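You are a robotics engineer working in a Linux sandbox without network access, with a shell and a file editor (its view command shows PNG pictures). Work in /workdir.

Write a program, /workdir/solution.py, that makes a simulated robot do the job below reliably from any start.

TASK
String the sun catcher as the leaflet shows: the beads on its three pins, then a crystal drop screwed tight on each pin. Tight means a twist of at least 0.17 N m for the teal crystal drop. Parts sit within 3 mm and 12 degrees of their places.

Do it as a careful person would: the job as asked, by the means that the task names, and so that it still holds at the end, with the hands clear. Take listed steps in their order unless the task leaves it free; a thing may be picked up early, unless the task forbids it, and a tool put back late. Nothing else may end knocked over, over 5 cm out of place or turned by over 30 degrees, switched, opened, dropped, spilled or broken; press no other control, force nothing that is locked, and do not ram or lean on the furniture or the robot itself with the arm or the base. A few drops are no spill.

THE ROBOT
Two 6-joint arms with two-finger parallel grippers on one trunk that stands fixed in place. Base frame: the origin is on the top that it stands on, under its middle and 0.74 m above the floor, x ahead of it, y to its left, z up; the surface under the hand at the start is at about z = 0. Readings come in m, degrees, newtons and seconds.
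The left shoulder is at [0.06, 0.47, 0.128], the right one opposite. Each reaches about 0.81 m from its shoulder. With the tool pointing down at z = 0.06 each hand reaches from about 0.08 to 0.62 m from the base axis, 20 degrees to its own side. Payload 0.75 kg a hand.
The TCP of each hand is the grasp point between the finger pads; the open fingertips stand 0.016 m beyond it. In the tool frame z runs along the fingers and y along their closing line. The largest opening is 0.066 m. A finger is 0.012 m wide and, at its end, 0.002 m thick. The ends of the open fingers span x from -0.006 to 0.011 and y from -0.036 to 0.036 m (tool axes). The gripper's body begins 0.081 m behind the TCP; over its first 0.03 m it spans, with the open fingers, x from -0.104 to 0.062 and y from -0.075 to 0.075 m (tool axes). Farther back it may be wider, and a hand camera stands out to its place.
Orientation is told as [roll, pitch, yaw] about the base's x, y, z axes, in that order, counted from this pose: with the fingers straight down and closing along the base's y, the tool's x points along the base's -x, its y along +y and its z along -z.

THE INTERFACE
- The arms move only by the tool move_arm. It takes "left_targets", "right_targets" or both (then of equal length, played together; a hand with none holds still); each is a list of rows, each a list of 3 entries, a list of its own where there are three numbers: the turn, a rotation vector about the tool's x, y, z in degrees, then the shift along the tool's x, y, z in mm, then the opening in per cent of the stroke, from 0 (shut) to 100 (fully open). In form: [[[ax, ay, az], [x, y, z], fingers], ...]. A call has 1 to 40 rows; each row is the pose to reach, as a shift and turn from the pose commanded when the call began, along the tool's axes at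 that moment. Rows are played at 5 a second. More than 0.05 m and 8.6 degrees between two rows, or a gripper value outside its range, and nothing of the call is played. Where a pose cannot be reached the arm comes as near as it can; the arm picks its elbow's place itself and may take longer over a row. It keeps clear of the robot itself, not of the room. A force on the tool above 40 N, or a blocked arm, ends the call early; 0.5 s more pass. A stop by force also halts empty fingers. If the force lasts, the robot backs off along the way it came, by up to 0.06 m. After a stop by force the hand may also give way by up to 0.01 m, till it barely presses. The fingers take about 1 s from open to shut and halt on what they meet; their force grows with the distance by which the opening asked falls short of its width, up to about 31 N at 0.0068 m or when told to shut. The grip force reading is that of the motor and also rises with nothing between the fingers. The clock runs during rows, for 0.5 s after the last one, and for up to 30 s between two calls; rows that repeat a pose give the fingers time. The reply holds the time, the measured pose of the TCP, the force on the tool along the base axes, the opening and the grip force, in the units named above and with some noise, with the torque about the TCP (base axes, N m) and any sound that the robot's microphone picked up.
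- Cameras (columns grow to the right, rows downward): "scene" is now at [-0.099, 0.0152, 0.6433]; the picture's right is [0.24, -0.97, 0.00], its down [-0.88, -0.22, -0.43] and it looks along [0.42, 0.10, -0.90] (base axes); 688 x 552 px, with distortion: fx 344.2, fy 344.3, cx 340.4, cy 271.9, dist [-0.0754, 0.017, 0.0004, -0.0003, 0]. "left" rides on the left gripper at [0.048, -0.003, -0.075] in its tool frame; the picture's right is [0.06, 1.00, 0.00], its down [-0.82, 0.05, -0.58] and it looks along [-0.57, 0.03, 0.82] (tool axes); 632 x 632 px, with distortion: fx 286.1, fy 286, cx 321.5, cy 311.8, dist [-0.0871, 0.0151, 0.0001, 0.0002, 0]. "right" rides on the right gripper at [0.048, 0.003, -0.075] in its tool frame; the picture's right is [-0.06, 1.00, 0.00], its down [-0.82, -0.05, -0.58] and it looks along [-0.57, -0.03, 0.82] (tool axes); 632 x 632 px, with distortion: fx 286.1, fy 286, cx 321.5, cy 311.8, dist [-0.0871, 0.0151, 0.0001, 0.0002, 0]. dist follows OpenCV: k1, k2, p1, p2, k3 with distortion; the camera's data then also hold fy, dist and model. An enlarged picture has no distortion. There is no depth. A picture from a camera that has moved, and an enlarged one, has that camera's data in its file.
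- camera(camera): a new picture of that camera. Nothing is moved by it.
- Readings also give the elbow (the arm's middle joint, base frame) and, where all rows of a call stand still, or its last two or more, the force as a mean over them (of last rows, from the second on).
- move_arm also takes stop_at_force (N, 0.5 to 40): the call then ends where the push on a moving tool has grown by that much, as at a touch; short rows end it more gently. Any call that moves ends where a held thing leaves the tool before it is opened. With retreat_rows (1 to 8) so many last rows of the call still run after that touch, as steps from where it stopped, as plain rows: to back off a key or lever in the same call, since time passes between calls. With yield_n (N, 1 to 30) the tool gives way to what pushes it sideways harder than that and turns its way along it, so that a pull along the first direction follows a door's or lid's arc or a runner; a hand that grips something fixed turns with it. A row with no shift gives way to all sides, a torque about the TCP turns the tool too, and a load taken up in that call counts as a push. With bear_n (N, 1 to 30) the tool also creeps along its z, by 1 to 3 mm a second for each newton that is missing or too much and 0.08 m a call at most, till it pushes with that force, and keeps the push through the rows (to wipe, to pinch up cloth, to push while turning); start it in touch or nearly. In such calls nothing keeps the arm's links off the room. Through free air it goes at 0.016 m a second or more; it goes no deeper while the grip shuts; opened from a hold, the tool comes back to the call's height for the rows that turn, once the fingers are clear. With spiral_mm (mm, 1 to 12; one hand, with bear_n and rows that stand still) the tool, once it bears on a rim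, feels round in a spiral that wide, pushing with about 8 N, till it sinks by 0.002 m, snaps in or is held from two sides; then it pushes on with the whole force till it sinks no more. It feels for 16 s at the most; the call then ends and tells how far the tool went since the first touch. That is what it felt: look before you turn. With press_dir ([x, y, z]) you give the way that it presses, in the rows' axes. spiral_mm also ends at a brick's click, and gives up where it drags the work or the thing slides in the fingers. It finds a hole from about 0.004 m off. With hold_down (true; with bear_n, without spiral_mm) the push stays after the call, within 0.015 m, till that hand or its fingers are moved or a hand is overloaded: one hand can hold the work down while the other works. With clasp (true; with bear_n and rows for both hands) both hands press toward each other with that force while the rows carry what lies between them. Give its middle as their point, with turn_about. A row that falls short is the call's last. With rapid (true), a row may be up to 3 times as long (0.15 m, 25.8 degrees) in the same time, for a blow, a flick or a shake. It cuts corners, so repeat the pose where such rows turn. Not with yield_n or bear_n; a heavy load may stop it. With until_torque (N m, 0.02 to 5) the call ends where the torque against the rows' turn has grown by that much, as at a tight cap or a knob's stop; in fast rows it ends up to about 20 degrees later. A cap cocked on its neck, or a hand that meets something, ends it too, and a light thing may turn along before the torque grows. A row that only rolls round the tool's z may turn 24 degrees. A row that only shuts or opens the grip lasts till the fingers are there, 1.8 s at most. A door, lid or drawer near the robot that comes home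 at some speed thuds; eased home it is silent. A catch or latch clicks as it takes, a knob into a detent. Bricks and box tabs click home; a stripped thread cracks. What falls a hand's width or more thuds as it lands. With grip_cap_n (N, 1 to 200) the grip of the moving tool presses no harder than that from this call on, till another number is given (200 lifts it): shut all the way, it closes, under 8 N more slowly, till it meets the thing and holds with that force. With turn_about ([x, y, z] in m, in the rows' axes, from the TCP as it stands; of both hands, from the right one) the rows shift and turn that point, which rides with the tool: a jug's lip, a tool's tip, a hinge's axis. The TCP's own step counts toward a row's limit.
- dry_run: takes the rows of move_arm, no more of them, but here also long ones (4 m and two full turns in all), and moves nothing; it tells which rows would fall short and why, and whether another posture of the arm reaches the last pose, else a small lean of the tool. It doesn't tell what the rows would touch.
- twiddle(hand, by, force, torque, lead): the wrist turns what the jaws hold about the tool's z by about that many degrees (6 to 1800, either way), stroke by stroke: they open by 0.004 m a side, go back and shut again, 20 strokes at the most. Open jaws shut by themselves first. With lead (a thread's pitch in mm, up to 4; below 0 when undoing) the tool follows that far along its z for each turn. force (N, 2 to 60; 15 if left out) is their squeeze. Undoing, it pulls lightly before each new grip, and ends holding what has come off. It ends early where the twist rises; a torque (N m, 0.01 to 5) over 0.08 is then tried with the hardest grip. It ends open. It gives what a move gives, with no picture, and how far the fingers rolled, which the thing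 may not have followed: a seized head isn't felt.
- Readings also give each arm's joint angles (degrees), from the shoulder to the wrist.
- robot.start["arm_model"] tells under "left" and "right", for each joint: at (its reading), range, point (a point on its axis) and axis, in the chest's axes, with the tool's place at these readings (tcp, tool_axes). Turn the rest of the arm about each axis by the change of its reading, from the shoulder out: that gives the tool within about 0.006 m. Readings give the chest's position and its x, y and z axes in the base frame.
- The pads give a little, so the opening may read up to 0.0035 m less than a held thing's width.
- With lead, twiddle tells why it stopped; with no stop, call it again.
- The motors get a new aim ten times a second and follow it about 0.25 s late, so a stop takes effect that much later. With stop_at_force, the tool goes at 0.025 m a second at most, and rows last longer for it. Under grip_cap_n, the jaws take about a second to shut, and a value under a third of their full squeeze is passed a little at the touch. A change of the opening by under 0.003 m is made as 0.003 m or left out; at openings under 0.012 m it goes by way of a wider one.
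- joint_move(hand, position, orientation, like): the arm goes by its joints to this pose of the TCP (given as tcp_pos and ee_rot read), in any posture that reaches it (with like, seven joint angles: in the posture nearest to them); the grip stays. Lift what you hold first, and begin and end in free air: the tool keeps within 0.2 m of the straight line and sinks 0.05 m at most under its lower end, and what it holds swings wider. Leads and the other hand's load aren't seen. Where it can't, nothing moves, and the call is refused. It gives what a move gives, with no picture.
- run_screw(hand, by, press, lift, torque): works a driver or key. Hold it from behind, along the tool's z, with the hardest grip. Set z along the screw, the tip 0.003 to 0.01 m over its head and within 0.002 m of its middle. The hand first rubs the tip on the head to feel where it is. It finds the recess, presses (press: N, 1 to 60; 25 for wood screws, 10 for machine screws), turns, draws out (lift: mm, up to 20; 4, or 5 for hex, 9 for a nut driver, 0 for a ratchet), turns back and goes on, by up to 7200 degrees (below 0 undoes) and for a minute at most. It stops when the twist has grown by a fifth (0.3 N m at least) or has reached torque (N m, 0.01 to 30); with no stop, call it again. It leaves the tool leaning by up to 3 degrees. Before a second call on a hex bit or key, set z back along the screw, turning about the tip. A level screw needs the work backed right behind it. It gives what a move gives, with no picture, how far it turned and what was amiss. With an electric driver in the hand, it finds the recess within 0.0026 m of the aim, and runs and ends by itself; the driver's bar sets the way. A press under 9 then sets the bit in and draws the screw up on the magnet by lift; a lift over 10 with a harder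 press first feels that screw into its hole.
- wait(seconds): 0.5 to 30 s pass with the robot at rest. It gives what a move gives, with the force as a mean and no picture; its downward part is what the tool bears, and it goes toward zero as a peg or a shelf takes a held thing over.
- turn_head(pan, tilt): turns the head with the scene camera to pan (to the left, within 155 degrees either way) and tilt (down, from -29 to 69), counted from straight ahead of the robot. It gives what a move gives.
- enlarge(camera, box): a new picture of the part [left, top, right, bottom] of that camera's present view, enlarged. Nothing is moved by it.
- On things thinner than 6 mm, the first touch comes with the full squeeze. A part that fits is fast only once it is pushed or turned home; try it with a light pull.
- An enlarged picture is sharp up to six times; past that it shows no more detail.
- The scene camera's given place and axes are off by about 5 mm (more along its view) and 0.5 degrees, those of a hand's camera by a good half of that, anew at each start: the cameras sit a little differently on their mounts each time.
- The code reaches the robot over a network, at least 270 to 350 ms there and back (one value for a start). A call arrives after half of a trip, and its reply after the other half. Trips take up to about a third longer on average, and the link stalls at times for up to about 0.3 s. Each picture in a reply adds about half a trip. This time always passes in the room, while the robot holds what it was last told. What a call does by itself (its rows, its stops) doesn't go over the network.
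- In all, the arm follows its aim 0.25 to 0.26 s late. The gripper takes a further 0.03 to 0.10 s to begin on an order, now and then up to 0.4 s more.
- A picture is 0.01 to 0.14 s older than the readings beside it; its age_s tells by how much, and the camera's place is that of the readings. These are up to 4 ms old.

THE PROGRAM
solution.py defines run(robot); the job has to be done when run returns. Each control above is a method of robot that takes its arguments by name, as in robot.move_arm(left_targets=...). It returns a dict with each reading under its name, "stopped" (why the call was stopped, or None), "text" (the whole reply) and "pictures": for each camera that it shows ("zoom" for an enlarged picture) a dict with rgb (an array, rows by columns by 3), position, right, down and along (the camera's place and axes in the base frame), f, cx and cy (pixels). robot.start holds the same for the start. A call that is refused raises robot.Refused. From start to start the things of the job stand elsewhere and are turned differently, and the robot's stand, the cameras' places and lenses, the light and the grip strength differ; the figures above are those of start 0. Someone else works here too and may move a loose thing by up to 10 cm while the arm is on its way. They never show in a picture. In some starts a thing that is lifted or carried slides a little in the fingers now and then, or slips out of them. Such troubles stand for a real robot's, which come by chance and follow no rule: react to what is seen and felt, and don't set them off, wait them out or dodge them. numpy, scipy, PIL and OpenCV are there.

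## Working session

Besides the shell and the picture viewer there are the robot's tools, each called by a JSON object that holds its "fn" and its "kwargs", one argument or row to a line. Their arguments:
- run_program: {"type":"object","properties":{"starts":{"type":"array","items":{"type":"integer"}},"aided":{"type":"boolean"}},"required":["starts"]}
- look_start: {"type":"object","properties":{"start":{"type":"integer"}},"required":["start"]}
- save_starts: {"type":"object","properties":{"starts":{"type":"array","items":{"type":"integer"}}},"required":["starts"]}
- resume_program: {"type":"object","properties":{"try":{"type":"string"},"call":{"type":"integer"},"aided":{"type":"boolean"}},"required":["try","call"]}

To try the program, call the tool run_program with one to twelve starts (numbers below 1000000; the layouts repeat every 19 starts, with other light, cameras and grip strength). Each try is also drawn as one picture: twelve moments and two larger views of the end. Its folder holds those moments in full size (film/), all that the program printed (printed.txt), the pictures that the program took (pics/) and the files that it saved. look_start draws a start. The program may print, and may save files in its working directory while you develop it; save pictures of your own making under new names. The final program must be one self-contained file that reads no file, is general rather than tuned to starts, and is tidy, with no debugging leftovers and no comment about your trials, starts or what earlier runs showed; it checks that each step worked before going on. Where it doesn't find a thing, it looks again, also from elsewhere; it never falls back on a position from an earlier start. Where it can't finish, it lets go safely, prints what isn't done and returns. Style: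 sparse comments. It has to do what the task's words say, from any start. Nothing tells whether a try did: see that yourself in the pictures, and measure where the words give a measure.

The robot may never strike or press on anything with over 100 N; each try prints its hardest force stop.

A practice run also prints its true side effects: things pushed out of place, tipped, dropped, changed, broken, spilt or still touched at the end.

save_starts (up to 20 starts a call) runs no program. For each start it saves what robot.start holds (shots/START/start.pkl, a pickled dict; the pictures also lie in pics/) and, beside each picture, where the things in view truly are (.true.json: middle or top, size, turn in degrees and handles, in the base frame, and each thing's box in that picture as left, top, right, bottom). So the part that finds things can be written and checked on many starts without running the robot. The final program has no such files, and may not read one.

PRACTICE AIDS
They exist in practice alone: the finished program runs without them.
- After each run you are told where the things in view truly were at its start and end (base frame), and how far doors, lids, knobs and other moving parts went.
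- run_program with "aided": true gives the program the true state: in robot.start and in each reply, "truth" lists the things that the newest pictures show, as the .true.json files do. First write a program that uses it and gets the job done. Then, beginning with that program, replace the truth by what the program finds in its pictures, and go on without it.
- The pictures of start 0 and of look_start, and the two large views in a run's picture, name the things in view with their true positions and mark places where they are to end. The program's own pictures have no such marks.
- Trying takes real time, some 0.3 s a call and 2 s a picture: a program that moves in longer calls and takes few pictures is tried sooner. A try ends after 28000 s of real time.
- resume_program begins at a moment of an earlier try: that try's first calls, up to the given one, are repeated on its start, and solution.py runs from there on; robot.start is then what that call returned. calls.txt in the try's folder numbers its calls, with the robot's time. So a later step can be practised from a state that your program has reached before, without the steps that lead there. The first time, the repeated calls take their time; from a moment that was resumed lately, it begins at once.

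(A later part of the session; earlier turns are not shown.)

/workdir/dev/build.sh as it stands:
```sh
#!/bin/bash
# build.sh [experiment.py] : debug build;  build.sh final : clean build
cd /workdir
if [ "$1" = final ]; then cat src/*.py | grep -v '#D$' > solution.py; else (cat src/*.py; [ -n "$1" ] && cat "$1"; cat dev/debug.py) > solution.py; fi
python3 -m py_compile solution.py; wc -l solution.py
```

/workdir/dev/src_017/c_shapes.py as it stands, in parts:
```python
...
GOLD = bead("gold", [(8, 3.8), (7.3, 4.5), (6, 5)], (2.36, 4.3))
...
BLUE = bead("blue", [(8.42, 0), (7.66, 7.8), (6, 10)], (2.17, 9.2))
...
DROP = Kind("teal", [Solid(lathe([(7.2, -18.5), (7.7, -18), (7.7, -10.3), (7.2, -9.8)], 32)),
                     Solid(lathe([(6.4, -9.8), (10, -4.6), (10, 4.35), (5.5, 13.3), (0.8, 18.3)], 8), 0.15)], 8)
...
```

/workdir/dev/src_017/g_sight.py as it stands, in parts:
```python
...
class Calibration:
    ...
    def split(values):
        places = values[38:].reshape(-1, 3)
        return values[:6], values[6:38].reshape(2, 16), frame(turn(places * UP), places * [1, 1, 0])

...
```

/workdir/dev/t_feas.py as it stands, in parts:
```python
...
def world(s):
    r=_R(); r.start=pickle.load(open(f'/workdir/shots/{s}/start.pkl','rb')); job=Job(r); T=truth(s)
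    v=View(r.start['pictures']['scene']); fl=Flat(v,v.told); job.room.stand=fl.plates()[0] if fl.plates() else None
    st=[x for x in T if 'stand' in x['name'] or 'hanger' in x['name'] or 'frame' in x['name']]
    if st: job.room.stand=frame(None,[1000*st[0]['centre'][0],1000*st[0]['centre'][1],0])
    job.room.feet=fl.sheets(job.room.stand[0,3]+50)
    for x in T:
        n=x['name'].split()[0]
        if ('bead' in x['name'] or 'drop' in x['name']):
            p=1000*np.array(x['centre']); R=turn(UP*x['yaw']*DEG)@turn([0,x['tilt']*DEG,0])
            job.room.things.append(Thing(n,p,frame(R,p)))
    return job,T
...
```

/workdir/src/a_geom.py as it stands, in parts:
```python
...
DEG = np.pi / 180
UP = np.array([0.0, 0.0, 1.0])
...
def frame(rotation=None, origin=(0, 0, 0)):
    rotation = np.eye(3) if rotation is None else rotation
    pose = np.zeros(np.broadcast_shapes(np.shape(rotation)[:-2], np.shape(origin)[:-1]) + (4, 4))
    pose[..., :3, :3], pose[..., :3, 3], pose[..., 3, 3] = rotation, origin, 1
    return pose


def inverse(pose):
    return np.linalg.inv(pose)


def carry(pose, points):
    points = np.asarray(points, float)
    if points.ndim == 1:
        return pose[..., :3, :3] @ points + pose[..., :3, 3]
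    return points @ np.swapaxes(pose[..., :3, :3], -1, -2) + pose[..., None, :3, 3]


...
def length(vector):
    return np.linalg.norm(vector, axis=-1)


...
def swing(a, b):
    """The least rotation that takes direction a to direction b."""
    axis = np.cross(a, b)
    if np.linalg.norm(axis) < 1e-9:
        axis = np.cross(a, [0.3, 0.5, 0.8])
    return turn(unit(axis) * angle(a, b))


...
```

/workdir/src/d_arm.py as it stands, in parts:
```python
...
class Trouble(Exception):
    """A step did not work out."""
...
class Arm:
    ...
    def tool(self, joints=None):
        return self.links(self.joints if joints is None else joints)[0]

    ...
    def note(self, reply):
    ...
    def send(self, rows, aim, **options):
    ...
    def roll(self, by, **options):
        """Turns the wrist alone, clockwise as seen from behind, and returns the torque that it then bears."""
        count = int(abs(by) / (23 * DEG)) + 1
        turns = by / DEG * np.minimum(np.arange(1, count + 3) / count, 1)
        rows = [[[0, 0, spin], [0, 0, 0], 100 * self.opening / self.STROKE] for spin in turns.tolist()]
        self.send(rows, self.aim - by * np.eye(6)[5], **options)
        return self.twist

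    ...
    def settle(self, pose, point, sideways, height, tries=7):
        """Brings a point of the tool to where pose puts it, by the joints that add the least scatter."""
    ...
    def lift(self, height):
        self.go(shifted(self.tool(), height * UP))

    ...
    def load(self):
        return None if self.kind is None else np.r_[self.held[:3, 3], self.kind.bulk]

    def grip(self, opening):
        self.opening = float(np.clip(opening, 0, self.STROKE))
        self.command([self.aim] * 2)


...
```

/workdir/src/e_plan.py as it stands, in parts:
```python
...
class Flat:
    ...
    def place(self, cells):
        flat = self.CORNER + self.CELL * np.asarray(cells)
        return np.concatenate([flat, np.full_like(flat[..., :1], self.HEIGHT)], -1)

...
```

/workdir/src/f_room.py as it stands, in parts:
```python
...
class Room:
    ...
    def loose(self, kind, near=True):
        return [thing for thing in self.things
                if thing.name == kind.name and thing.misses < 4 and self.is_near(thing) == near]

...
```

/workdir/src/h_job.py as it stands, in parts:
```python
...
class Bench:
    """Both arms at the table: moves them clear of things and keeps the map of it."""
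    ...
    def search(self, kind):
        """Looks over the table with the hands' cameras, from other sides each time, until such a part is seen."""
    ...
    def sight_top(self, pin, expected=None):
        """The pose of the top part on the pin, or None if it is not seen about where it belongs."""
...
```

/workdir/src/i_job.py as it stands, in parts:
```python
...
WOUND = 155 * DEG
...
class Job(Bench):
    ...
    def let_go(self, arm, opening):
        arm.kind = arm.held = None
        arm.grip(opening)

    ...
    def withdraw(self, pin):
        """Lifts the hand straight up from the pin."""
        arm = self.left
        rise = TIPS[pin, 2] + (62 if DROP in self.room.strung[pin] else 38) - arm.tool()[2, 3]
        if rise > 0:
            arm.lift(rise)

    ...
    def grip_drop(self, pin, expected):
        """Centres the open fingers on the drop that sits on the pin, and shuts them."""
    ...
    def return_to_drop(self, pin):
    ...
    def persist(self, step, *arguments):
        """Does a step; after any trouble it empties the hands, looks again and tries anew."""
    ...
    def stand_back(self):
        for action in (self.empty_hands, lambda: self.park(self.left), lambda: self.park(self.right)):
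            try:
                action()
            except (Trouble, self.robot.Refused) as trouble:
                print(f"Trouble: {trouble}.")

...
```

```bash
cd /workdir; echo ------; cat dev/exp8.py; echo -----; cat dev/p.sh; cat dev/fake.py; ls runs | tail -20
```

```text
------

def run(robot):
    import re
    job=Job(robot); job.park(job.right); job.park(job.left)
    rng=np.random.default_rng(int(job.left.home[0]*1e6)%1000); out=[]
    for arm in job.arms:
        job.travel(arm,arm.solve(frame(pointing_down(-0.7*arm.sign),[230,230*arm.sign,240]))[0]); n=0
        while n<(260 if arm is job.left else 60):
            post=rng.random()<0.4
            c=np.array([0,0,0.]) if post else arm.shoulder*[1,1,0]
            a=(rng.uniform(-50,130) if post else rng.uniform(-110,10))*DEG*arm.sign
            z=rng.uniform(8,70) if rng.random()<0.75 else rng.uniform(70,240)
            R=pointing_down(rng.uniform(-180,180)*DEG,rng.uniform(-46,48)*DEG*(rng.random()<0.8))
            r=np.linspace(250,30,38) if post else np.linspace(300,80,38)
            poses=frame(R,c+np.outer(r,[np.cos(a),np.sin(a),0])+z*UP)
            q,f=arm.solve(poses[0])
            if not f or abs(q[5])>150*DEG: continue
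            Q=[q]
            for p in poses[1:]:
                q,f=arm.solve(p,Q[-1])
                if not f or np.abs(q-Q[-1]).max()>0.3: break
                Q.append(q)
            if len(Q)<12: continue
            Q=np.array(Q); n+=1
            try: text=robot.dry_run(**{arm.side+"_targets":arm.rows(np.vstack([arm.aim,(arm.aim+Q[0])/2,Q]),36)})["text"]
            except robot.Refused as e: text="refused "+str(e)
            out.append((arm.side,post,Q,text[:500]))
    pickle.dump(out,open('dry.pkl','wb'))
-----
#!/bin/bash
# p.sh START [from [to]] : printed output of the latest try of that start
d=$(ls -d /workdir/runs/*_start$1 | tail -1); grep -v '^\s*$' $d/printed.txt | cut -c1-${W:-230} | sed -n "${2:-1},${3:-\$}p"
import sys; sys.path.insert(0,'/workdir/dev')
from lib import *
def log(*a): pass
def show(*a): pass
import lib; lib.log=log; lib.show=show
class R:
    class Refused(Exception): pass
def job_of(start,run=True):
    r=R(); r.start=pickle.load(open(f'/workdir/shots/{start}/start.pkl','rb')); j=Job(r)
    if run:
        L=runfits(start); j.room.stand=L['stand']; j.left.errors,j.right.errors=L['errors']; j.L=L
    return j
012_start1
013_start1
014_start1
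015_start2
015_start5
015_start9
016_start2
016_start9
017_start10
017_start11
017_start12
017_start14
017_start16
017_start18
017_start2
017_start3
017_start4
017_start6
017_start7
017_start9
```

```bash
cd /workdir && ls runs/017_start7 | head -20; ls runs/017_start7 | wc -l; du -sh runs; df -h . | tail -1; for s in 7 10 16 4; do echo == $s; W=700 dev/p.sh $s | grep -B12 -E "TWIST" | grep -E "^[0-9]+:|^0\.|^-0\.|TWIST" | cut -c1-400 | tail -9; done
```

```text
calls.txt
film
film.png
fit001.jpg
fit002.jpg
fit003.jpg
fit004.jpg
fit005.jpg
fit006.jpg
fit007.jpg
fit008.jpg
fit009.jpg
fit010.jpg
fit011.jpg
fit012.jpg
fit013.jpg
fit014.jpg
fit015.jpg
fit016.jpg
fit017.jpg
213
2.3G	runs
/dev/vda        252G  3.8G   78G   5% /
== 7
0.18 0.16 0.16 0.18 0.13 0.16 
TWIST pin 2 0.22 idle 0.08 t 1454.4
1872:0.09 1894:0.09 1916:0.03 1938:0.06 1960:0.09 1982:0.10 2004:0.04   # 200 top teal sh 0.87 rim 0.00 m 1.17 n 713 [ 0.1 -0.4  0.3] [  0.4  10.7 -14.4]
2026:0.10 2048:0.08 2070:0.05 2092:0.04 2114:0.08 2136:0.09 2158:0.11 2180:0.16 2202:0.21   # 201 top teal sh 0.86 rim 0.00 m 1.18 n 725 [ 0.4 -0.1  0. ] [  0.7  27.1 -37.1]
0.15 0.12 0.15 0.13 0.22 0.18   # 202 top teal sh 0.86 rim 0.00 m 1.16 n 687 [-0.7  0.1  0.2] [  0.5  10.3 -14. ]
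0.13 0.19 0.17 0.16 0.16 0.13   # 203 top teal sh 0.85 rim 0.00 m 1.11 n 714 [-1.7  0.6  0.9] [ 0.5  6.1 -8. ]
0.24 0.24 0.24 0.17 0.18 0.24   # 204 top teal sh 0.94 rim 0.00 m 1.24 n 672 [-0.6 -0.3 -0.1] [  0.7  24.8 -33. ]
0.19 0.28 0.22 0.21 0.20 0.20 
TWIST pin 0 0.24 idle 0.08 t 1750.3
== 10
0.27 0.20 0.23 0.25 0.30 0.23 
TWIST pin 2 0.26 idle 0.07 t 1531.8
1872:0.04 1894:0.11 1916:0.10 1938:0.06 1960:0.07 1982:0.08 2004:0.06   # 215 top teal sh 0.92 rim 0.00 m 1.25 n 732 [ 0.5 -0.4  0. ] [  0.6  25.5 -36.5]
2026:0.08 2048:0.06 2070:0.05 2092:0.04 2114:0.06 2136:0.05 2158:0.11 2180:0.15 2202:0.21   # 216 top teal sh 0.99 rim 0.00 m 1.31 n 674 [-0.4 -0.1 -0.2] [  0.6  15.9 -22.5]
0.13 0.17 0.19 0.20 0.22 0.21   # 217 top teal sh 0.97 rim 0.00 m 1.27 n 688 [-0.2 -0.3  0.2] [  0.8  25.1 -35.5]
0.18 0.15 0.21 0.26 0.24 0.19   # 218 top teal sh 0.99 rim 0.00 m 1.30 n 676 [-0.2 -0.3  0.4] [ 0.2 -8.  11.1]
0.17 0.20 0.17 0.27 0.21 0.23   # 219 top teal sh 1.00 rim 0.00 m 1.32 n 686 [ 0.4 -1.1 -0.4] [  0.6  16.4 -23.2]
0.23 0.23 0.23 0.26 0.16 0.24 
TWIST pin 0 0.24 idle 0.07 t 1855.9
== 16
0.20 0.27 0.17 0.17 0.18 0.26 
TWIST pin 1 0.23 idle 0.08 t 1237.5
1872:0.07 1894:0.09 1916:0.08 1938:0.10 1960:0.05 1982:0.08 2004:0.10   # 182 top teal sh 0.90 rim 0.00 m 1.16 n 728 [-0.2 -0.2  0.2] [ 0.4  5.5 -7.5]
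2026:0.08 2048:0.06 2070:0.05 2092:0.08 2114:0.07 2136:0.16 2158:0.17 2180:0.27   # 183 top teal sh 0.89 rim 0.00 m 1.18 n 654 [ 0.  -0.   0.2] [  0.3   9.8 -13.3]
0.21 0.22 0.24 0.26 0.20 0.17   # 184 top teal sh 0.88 rim 0.00 m 1.17 n 744 [ 1.1 -1.5 -0.9] [  0.2  25.9 -35.1]
0.22 0.20 0.18 0.26 0.21 0.17   # 185 top teal sh 0.89 rim 0.00 m 1.15 n 708 [ 1.4 -1.4 -0.8] [ 0.5 -2.5  3.3]
0.25 0.22 0.16 0.17 0.23 0.22   # 186 top teal sh 0.84 rim 0.00 m 1.13 n 665 [ 1.  -0.8 -0.1] [ 0.5 -4.2  5.6]
0.25 0.28 0.19 0.14 0.21 0.28 
TWIST pin 2 0.24 idle 0.08 t 1519.9
== 4
0.21 0.17 0.20 0.26 0.29 0.33 
TWIST pin 2 0.29 idle 0.08 t 1638.5
1872:0.07 1894:0.06 1916:0.08 1938:0.09 1960:0.07 1982:0.09 2004:0.06   # 230 top teal sh 0.89 rim 0.00 m 1.17 n 713 [-0.3 -0.1  0.3] [ 0.5  4.2 -5.5]
2026:0.09 2048:0.05 2070:0.05 2092:0.07 2114:0.11 2136:0.07 2158:0.13 2180:0.15 2202:0.25   # 231 top teal sh 0.95 rim 0.00 m 1.24 n 664 [0.1 0.3 0.1] [  1.   20.3 -27.7]
0.15 0.14 0.16 0.15 0.17 0.19   # 232 top teal sh 0.89 rim 0.00 m 1.15 n 717 [0.3 0.2 0.3] [ 0.5  3.5 -4.6]
0.20 0.31 0.24 0.25 0.21 0.24   # 233 top teal sh 0.96 rim 0.00 m 1.25 n 665 [0.2 0.  0.3] [ 0.1 -8.6 12.1]
0.29 0.25 0.25 0.26 0.21 0.26   # 234 top teal sh 0.97 rim 0.00 m 1.24 n 682 [-0.5  0.5  0.2] [  0.9  14.  -19. ]
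0.24 0.25 0.18 0.22 0.26 0.24 
TWIST pin 0 0.27 idle 0.08 t 1932.0
```

```bash
cd /workdir && python3 -c "
import pickle
for s in range(19):
    d=pickle.load(open(f'shots/{s}/start.pkl','rb')); print(s,d['left_tcp_pos'],d['right_tcp_pos'])
"; cat shots/2/*.true.json 2>/dev/null | head -c 600; ls shots/2 shots/2/pics
```

```text
0 [0.3206, 0.1489, 0.2178] [0.328, -0.1281, 0.2176]
1 [0.3364, 0.387, 0.2548] [0.3946, -0.4693, 0.202]
2 [0.3502, 0.2286, 0.2418] [0.3434, -0.0748, 0.2165]
3 [0.3317, 0.2551, 0.2504] [0.3404, -0.0869, 0.217]
4 [0.3006, 0.1869, 0.2776] [0.3351, -0.1074, 0.2438]
5 [0.2893, 0.2042, 0.3043] [0.3276, -0.1287, 0.2178]
6 [0.3052, 0.1797, 0.2561] [0.3346, -0.1094, 0.2175]
7 [0.3448, 0.2361, 0.2187] [0.2801, -0.0651, 0.2433]
8 [0.3118, 0.2801, 0.3371] [0.2871, -0.0051, 0.2159]
9 [0.3709, 0.4022, 0.2657] [0.2855, -0.0302, 0.216]
10 [0.367, 0.1991, 0.2178] [0.3238, -0.1379, 0.2173]
11 [0.3417, 0.0895, 0.2561] [0.296, -0.1933, 0.2607]
12 [0.3415, 0.0866, 0.2166] [0.3221, -0.1419, 0.2177]
13 [0.2951, 0.2976, 0.3308] [0.2866, -0.0114, 0.2158]
14 [0.3098, 0.1712, 0.2563] [0.3447, -0.0687, 0.2369]
15 [0.4158, 0.3596, 0.2185] [0.2856, -0.031, 0.26]
16 [0.3309, 0.429, 0.2442] [0.3944, -0.4691, 0.2021]
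17 [0.3732, 0.188, 0.2175] [0.3225, -0.1411, 0.2177]
18 [0.3629, 0.3382, 0.2673] [0.3491, -0.0363, 0.2155]
shots/2:
pics
start.pkl

shots/2/pics:
000_left.json
000_left.png
000_left.true.json
000_right.json
000_right.png
000_right.true.json
000_scene.json
000_scene.png
000_scene.true.json
```

```bash
cd /workdir && for s in 7 4; do echo == $s; W=900 dev/p.sh $s | awk '/^1872|^20[0-9][0-9]:|^2[1-9][0-9][0-9]:|^0\.[0-9]+ |TWIST/{p=1} p{print} /TWIST/{getline; print; getline; print; p=0}' | sed 's/# [0-9]* top teal.*//' | cut -c1-200 | grep -v "^ *$" | head -75; done
```

```text
== 7
1872:0.09 1894:0.05 1916:0.12 1938:0.07 1960:0.08 1982:0.07 2004:0.11 2026:0.06 2048:0.08 2070:0.09 2092:0.08 2114:0.08   
 top [ 6.4  1.2 -0.6] 38.77
2136:0.10 2158:0.12 2180:0.21   
 top [ 6.2  1.1 -0.9] 19.09
0.14 0.18 0.17 0.25 0.22 0.22   
 top [ 6.2  1.  -0.9] 35.99
0.17 0.19 0.25 0.26 0.24 0.20   
 top [ 6.4  1.1 -0.6] 27.08
0.18 0.21 0.21 0.24 0.22 0.23   
 top [ 6.5  1.2 -0.7] 24.24
0.21 0.27 0.21 0.22 0.22 0.24 
TWIST pin 1 0.25 idle 0.08 t 1128.7
 top [ 6.5  1.1 -0.8] 21.44
1872:0.11 1894:0.07 1916:0.07 1938:0.06 1960:0.06 1982:0.08 2004:0.07   
 top [-1.5  0.4 -0.2] 14.38
2026:0.05 2048:0.07 2070:0.08 2092:0.09 2114:0.09 2136:0.09 2158:0.09 2180:0.07 2202:0.15 2224:0.25   
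 top [-1.5  0.8 -0.5] 19.82
0.18 0.18 0.20 0.19 0.22 0.24   
 top [-1.4  0.5 -0.5] 40.62
0.19 0.16 0.21 0.21 0.18 0.23   
 top [-1.5  0.6 -0.5] 38.02
0.18 0.20 0.16 0.18 0.07 0.14   
 top [-1.7  0.5 -0.6] 35.81
0.18 0.16 0.16 0.18 0.13 0.16 
TWIST pin 2 0.22 idle 0.08 t 1454.4
 top [-1.7  0.6 -0.6] 33.74
1872:0.09 1894:0.09 1916:0.03 1938:0.06 1960:0.09 1982:0.10 2004:0.04   
 top [ 0.2  0.3 -0.3] 17.93
2026:0.10 2048:0.08 2070:0.05 2092:0.04 2114:0.08 2136:0.09 2158:0.11 2180:0.16 2202:0.21   
 top [-0.3  0.2 -0.6] 0.97
0.15 0.12 0.15 0.13 0.22 0.18   
 top [ 0.   0.1 -0.7] 17.39
0.13 0.19 0.17 0.16 0.16 0.13   
 top [-0.2  0.2 -0.8] 10.09
0.24 0.24 0.24 0.17 0.18 0.24   
 top [-0.   0.1 -0.8] 41.29
0.19 0.28 0.22 0.21 0.20 0.20 
TWIST pin 0 0.24 idle 0.08 t 1750.3
 top [-0.1  0.  -1. ] 38.34
== 4
1872:0.08 1894:0.11 1916:0.10 1938:0.07 1960:0.08 1982:0.07 2004:0.06 2026:0.08 2048:0.05 2070:0.09 2092:0.11 2114:0.04   
 top [ 2.5  0.9 -0.6] 17.37
2136:0.11 2158:0.17 2180:0.26   
 top [ 2.7  0.9 -0.5] 42.58
0.22 0.16 0.28 0.25 0.24 0.27   
 top [ 2.8  0.9 -0.5] 15.72
0.28 0.28 0.24 0.21 0.31 0.26   
 top [ 3.   1.1 -0.8] 1.04
0.23 0.28 0.29 0.26 
TWIST pin 1 0.28 idle 0.08 t 1344.5
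 top [ 3.1  0.7 -0.6] 44.02
1872:0.08 1894:0.05 1916:0.10 1938:0.09 1960:0.11 1982:0.11 2004:0.07   
 top [-1.4  0.7 -0.2] 1.93
2026:0.08 2048:0.08 2070:0.07 2092:0.07 2114:0.11 2136:0.19   
 top [-1.7  0.8 -0.4] 5.69
0.11 0.06 0.11 0.17 0.21 0.14   
 top [-1.4  0.8 -0.5] 22.07
0.18 0.19 0.18 0.18 0.14 0.22   
 top [-1.8  0.7 -0.4] 0.32
0.21 0.17 0.20 0.26 0.29 0.33 
TWIST pin 2 0.29 idle 0.08 t 1638.5
 top [-1.7  0.7 -0.4] 28.94
1872:0.07 1894:0.06 1916:0.08 1938:0.09 1960:0.07 1982:0.09 2004:0.06   
 top [-0.7  0.9 -0.5] 6.96
2026:0.09 2048:0.05 2070:0.05 2092:0.07 2114:0.11 2136:0.07 2158:0.13 2180:0.15 2202:0.25   
 top [-0.5  0.9 -0.5] 34.41
0.15 0.14 0.16 0.15 0.17 0.19   
 top [-0.6  0.9 -0.6] 5.74
0.20 0.31 0.24 0.25 0.21 0.24   
 top [-0.7  1.1 -0.7] 30.19
0.29 0.25 0.25 0.26 0.21 0.26   
 top [-0.7  0.9 -0.5] 23.64
0.24 0.25 0.18 0.22 0.26 0.24 
TWIST pin 0 0.27 idle 0.08 t 1932.0
 top [-0.8  0.9 -0.7] 20.15
```

```bash
cd /workdir
python3 - <<'E'
import pickle
sig={s:pickle.load(open(f'/workdir/shots/{s}/start.pkl','rb'))['left_tcp_pos'] for s in range(19)}
open('/workdir/dev/sig.py','w').write("SIG=%r\ndef which(robot): return min(SIG,key=lambda s:length(np.subtract(SIG[s],robot.start['left_tcp_pos'])))\n"%sig)
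E
cat > /tmp/exp9.py <<'E'

def _get(job,kind,place):
    """fetch the thing of that kind nearest to place, then lay it down"""
    st={'p':np.array(place,float)}
    def choose(k):
        if not job.room.loose(k): job.search(k)
        c=job.room.loose(k)
        if not c: raise Trouble("none in sight")
        return min(c,key=lambda t:length(t.place[:2]-st['p'][:2]))
    job.choose=choose
    pd=Job.put_down
    def put(arm):
        t=pd(job,arm); st['p']=t.place.copy(); return t
    job.put_down=put
    try:
        job.persist(job.fetch,kind); print("GOT",kind.name,place,"t",job.left.time); job.persist(job.empty_hands)
    except Trouble as e: print("FAILED",kind.name,place,e)
    del job.choose, job.put_down

def _drops(job):
    ds=sorted([t.place.copy() for t in job.room.loose(DROP)],key=lambda p:length(p-job.left.shoulder))
    print("drops",ds)
    for p in ds: _get(job,DROP,p)
    job.persist(job.survey)

def _torque(job,robot):
    job.persist(job.screw,1)
    arm=job.left; drop=job.return_to_drop(1); job.grip_drop(1,drop); idle=np.median(job.twists)
    def regrip(depth=7,dx=0,start=WOUND):
        drop=frame(None,carry(arm.tool(),arm.held[:3,3])); job.let_go(arm,32); arm.roll(arm.joints[5]-start)
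        drop=job.sight_top(1,drop); R=arm.tool()[:3,:3]; R=swing(R[:,2],-UP)@R
        arm.settle(frame(R,drop[:3,3]+depth*UP-dx*R[:,0]),depth*UP,0.6,1.2); arm.kind,arm.held=DROP,inverse(arm.tool())@drop; arm.grip(0)
        print("GRIP",depth,dx,arm.held[:3,3],"w",arm.width,re.findall(r"left_gripper_force: [-\d.]+",arm.text))
    for thr in (0.15,0.18,0.21,0.24,0.27,0.31,0.36):
        regrip(); rows=[[[0,0,2.0*k],[0,0,0],0] for k in range(1,11)]
        try: arm.send(rows,arm.aim-20*DEG*np.eye(6)[5],until_torque=thr); print("THR",thr,"no stop",arm.twist)
        except Trouble as e: print("THR",thr,"stop",arm.twist,e,repr(arm.text[-150:]))
    for depth,dx in ((0,0),(3,0),(11,0),(13,0),(7,3),(7,-1),(7,0),(0,3),(-4,3)):
        regrip(depth,dx); tw=[arm.roll(4*DEG)-idle for _ in range(7)]; print("BITES",depth,dx,np.round(tw,2).tolist(),"mean %.3f"%np.mean(tw[1:]))
    regrip(7,0,0)
    for tq in (0.2,0.3):
        r=robot.twiddle(hand="left",by=40,force=40,torque=tq,lead=0.5); print("TWIDDLE",tq,r["stopped"],[l for l in r["text"].split("\n") if not re.match(r"(right|left_[jte]|chest|head)",l)])
    arm.note(r); arm.aim=arm.joints+arm.drag[:,0]; job.let_go(arm,32); job.withdraw(1)

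def _slips(job,seed):
    rng=np.random.default_rng(seed); tr=Bench.travel; st={'n':0}
    def travel(arm,goal):
        if arm.kind is not None and st['n']>0:
            st['n']-=1; z=rng.uniform(0,60); arm.lift(z); print("SLIP",arm.kind.name,carry(arm.tool(),arm.held[:3,3])); arm.grip(arm.width+8); arm.grip(0)
        tr(job,arm,goal)
    job.travel=travel
    for c in range(1,8):
        st['n']=1; job.persist(job.string,0,c); print("STRUNG",c,job.left.time)

def run(robot):
    job=Job(robot); s=which(robot); print("START",s)
    job.persist(job.prepare)
    if s in (7,10): _torque(job,robot)
    elif s in (4,14): _slips(job,s)
    elif s==16:
        for k,p in ((BLUE,job.left.shoulder),(GOLD,[491,317])): _get(job,k,p)
        _drops(job)
    else: _drops(job)
    job.stand_back()
E
cat dev/sig.py /tmp/exp9.py > dev/exp9.py; dev/build.sh dev/exp9.py
```

```text
1904 solution.py
```

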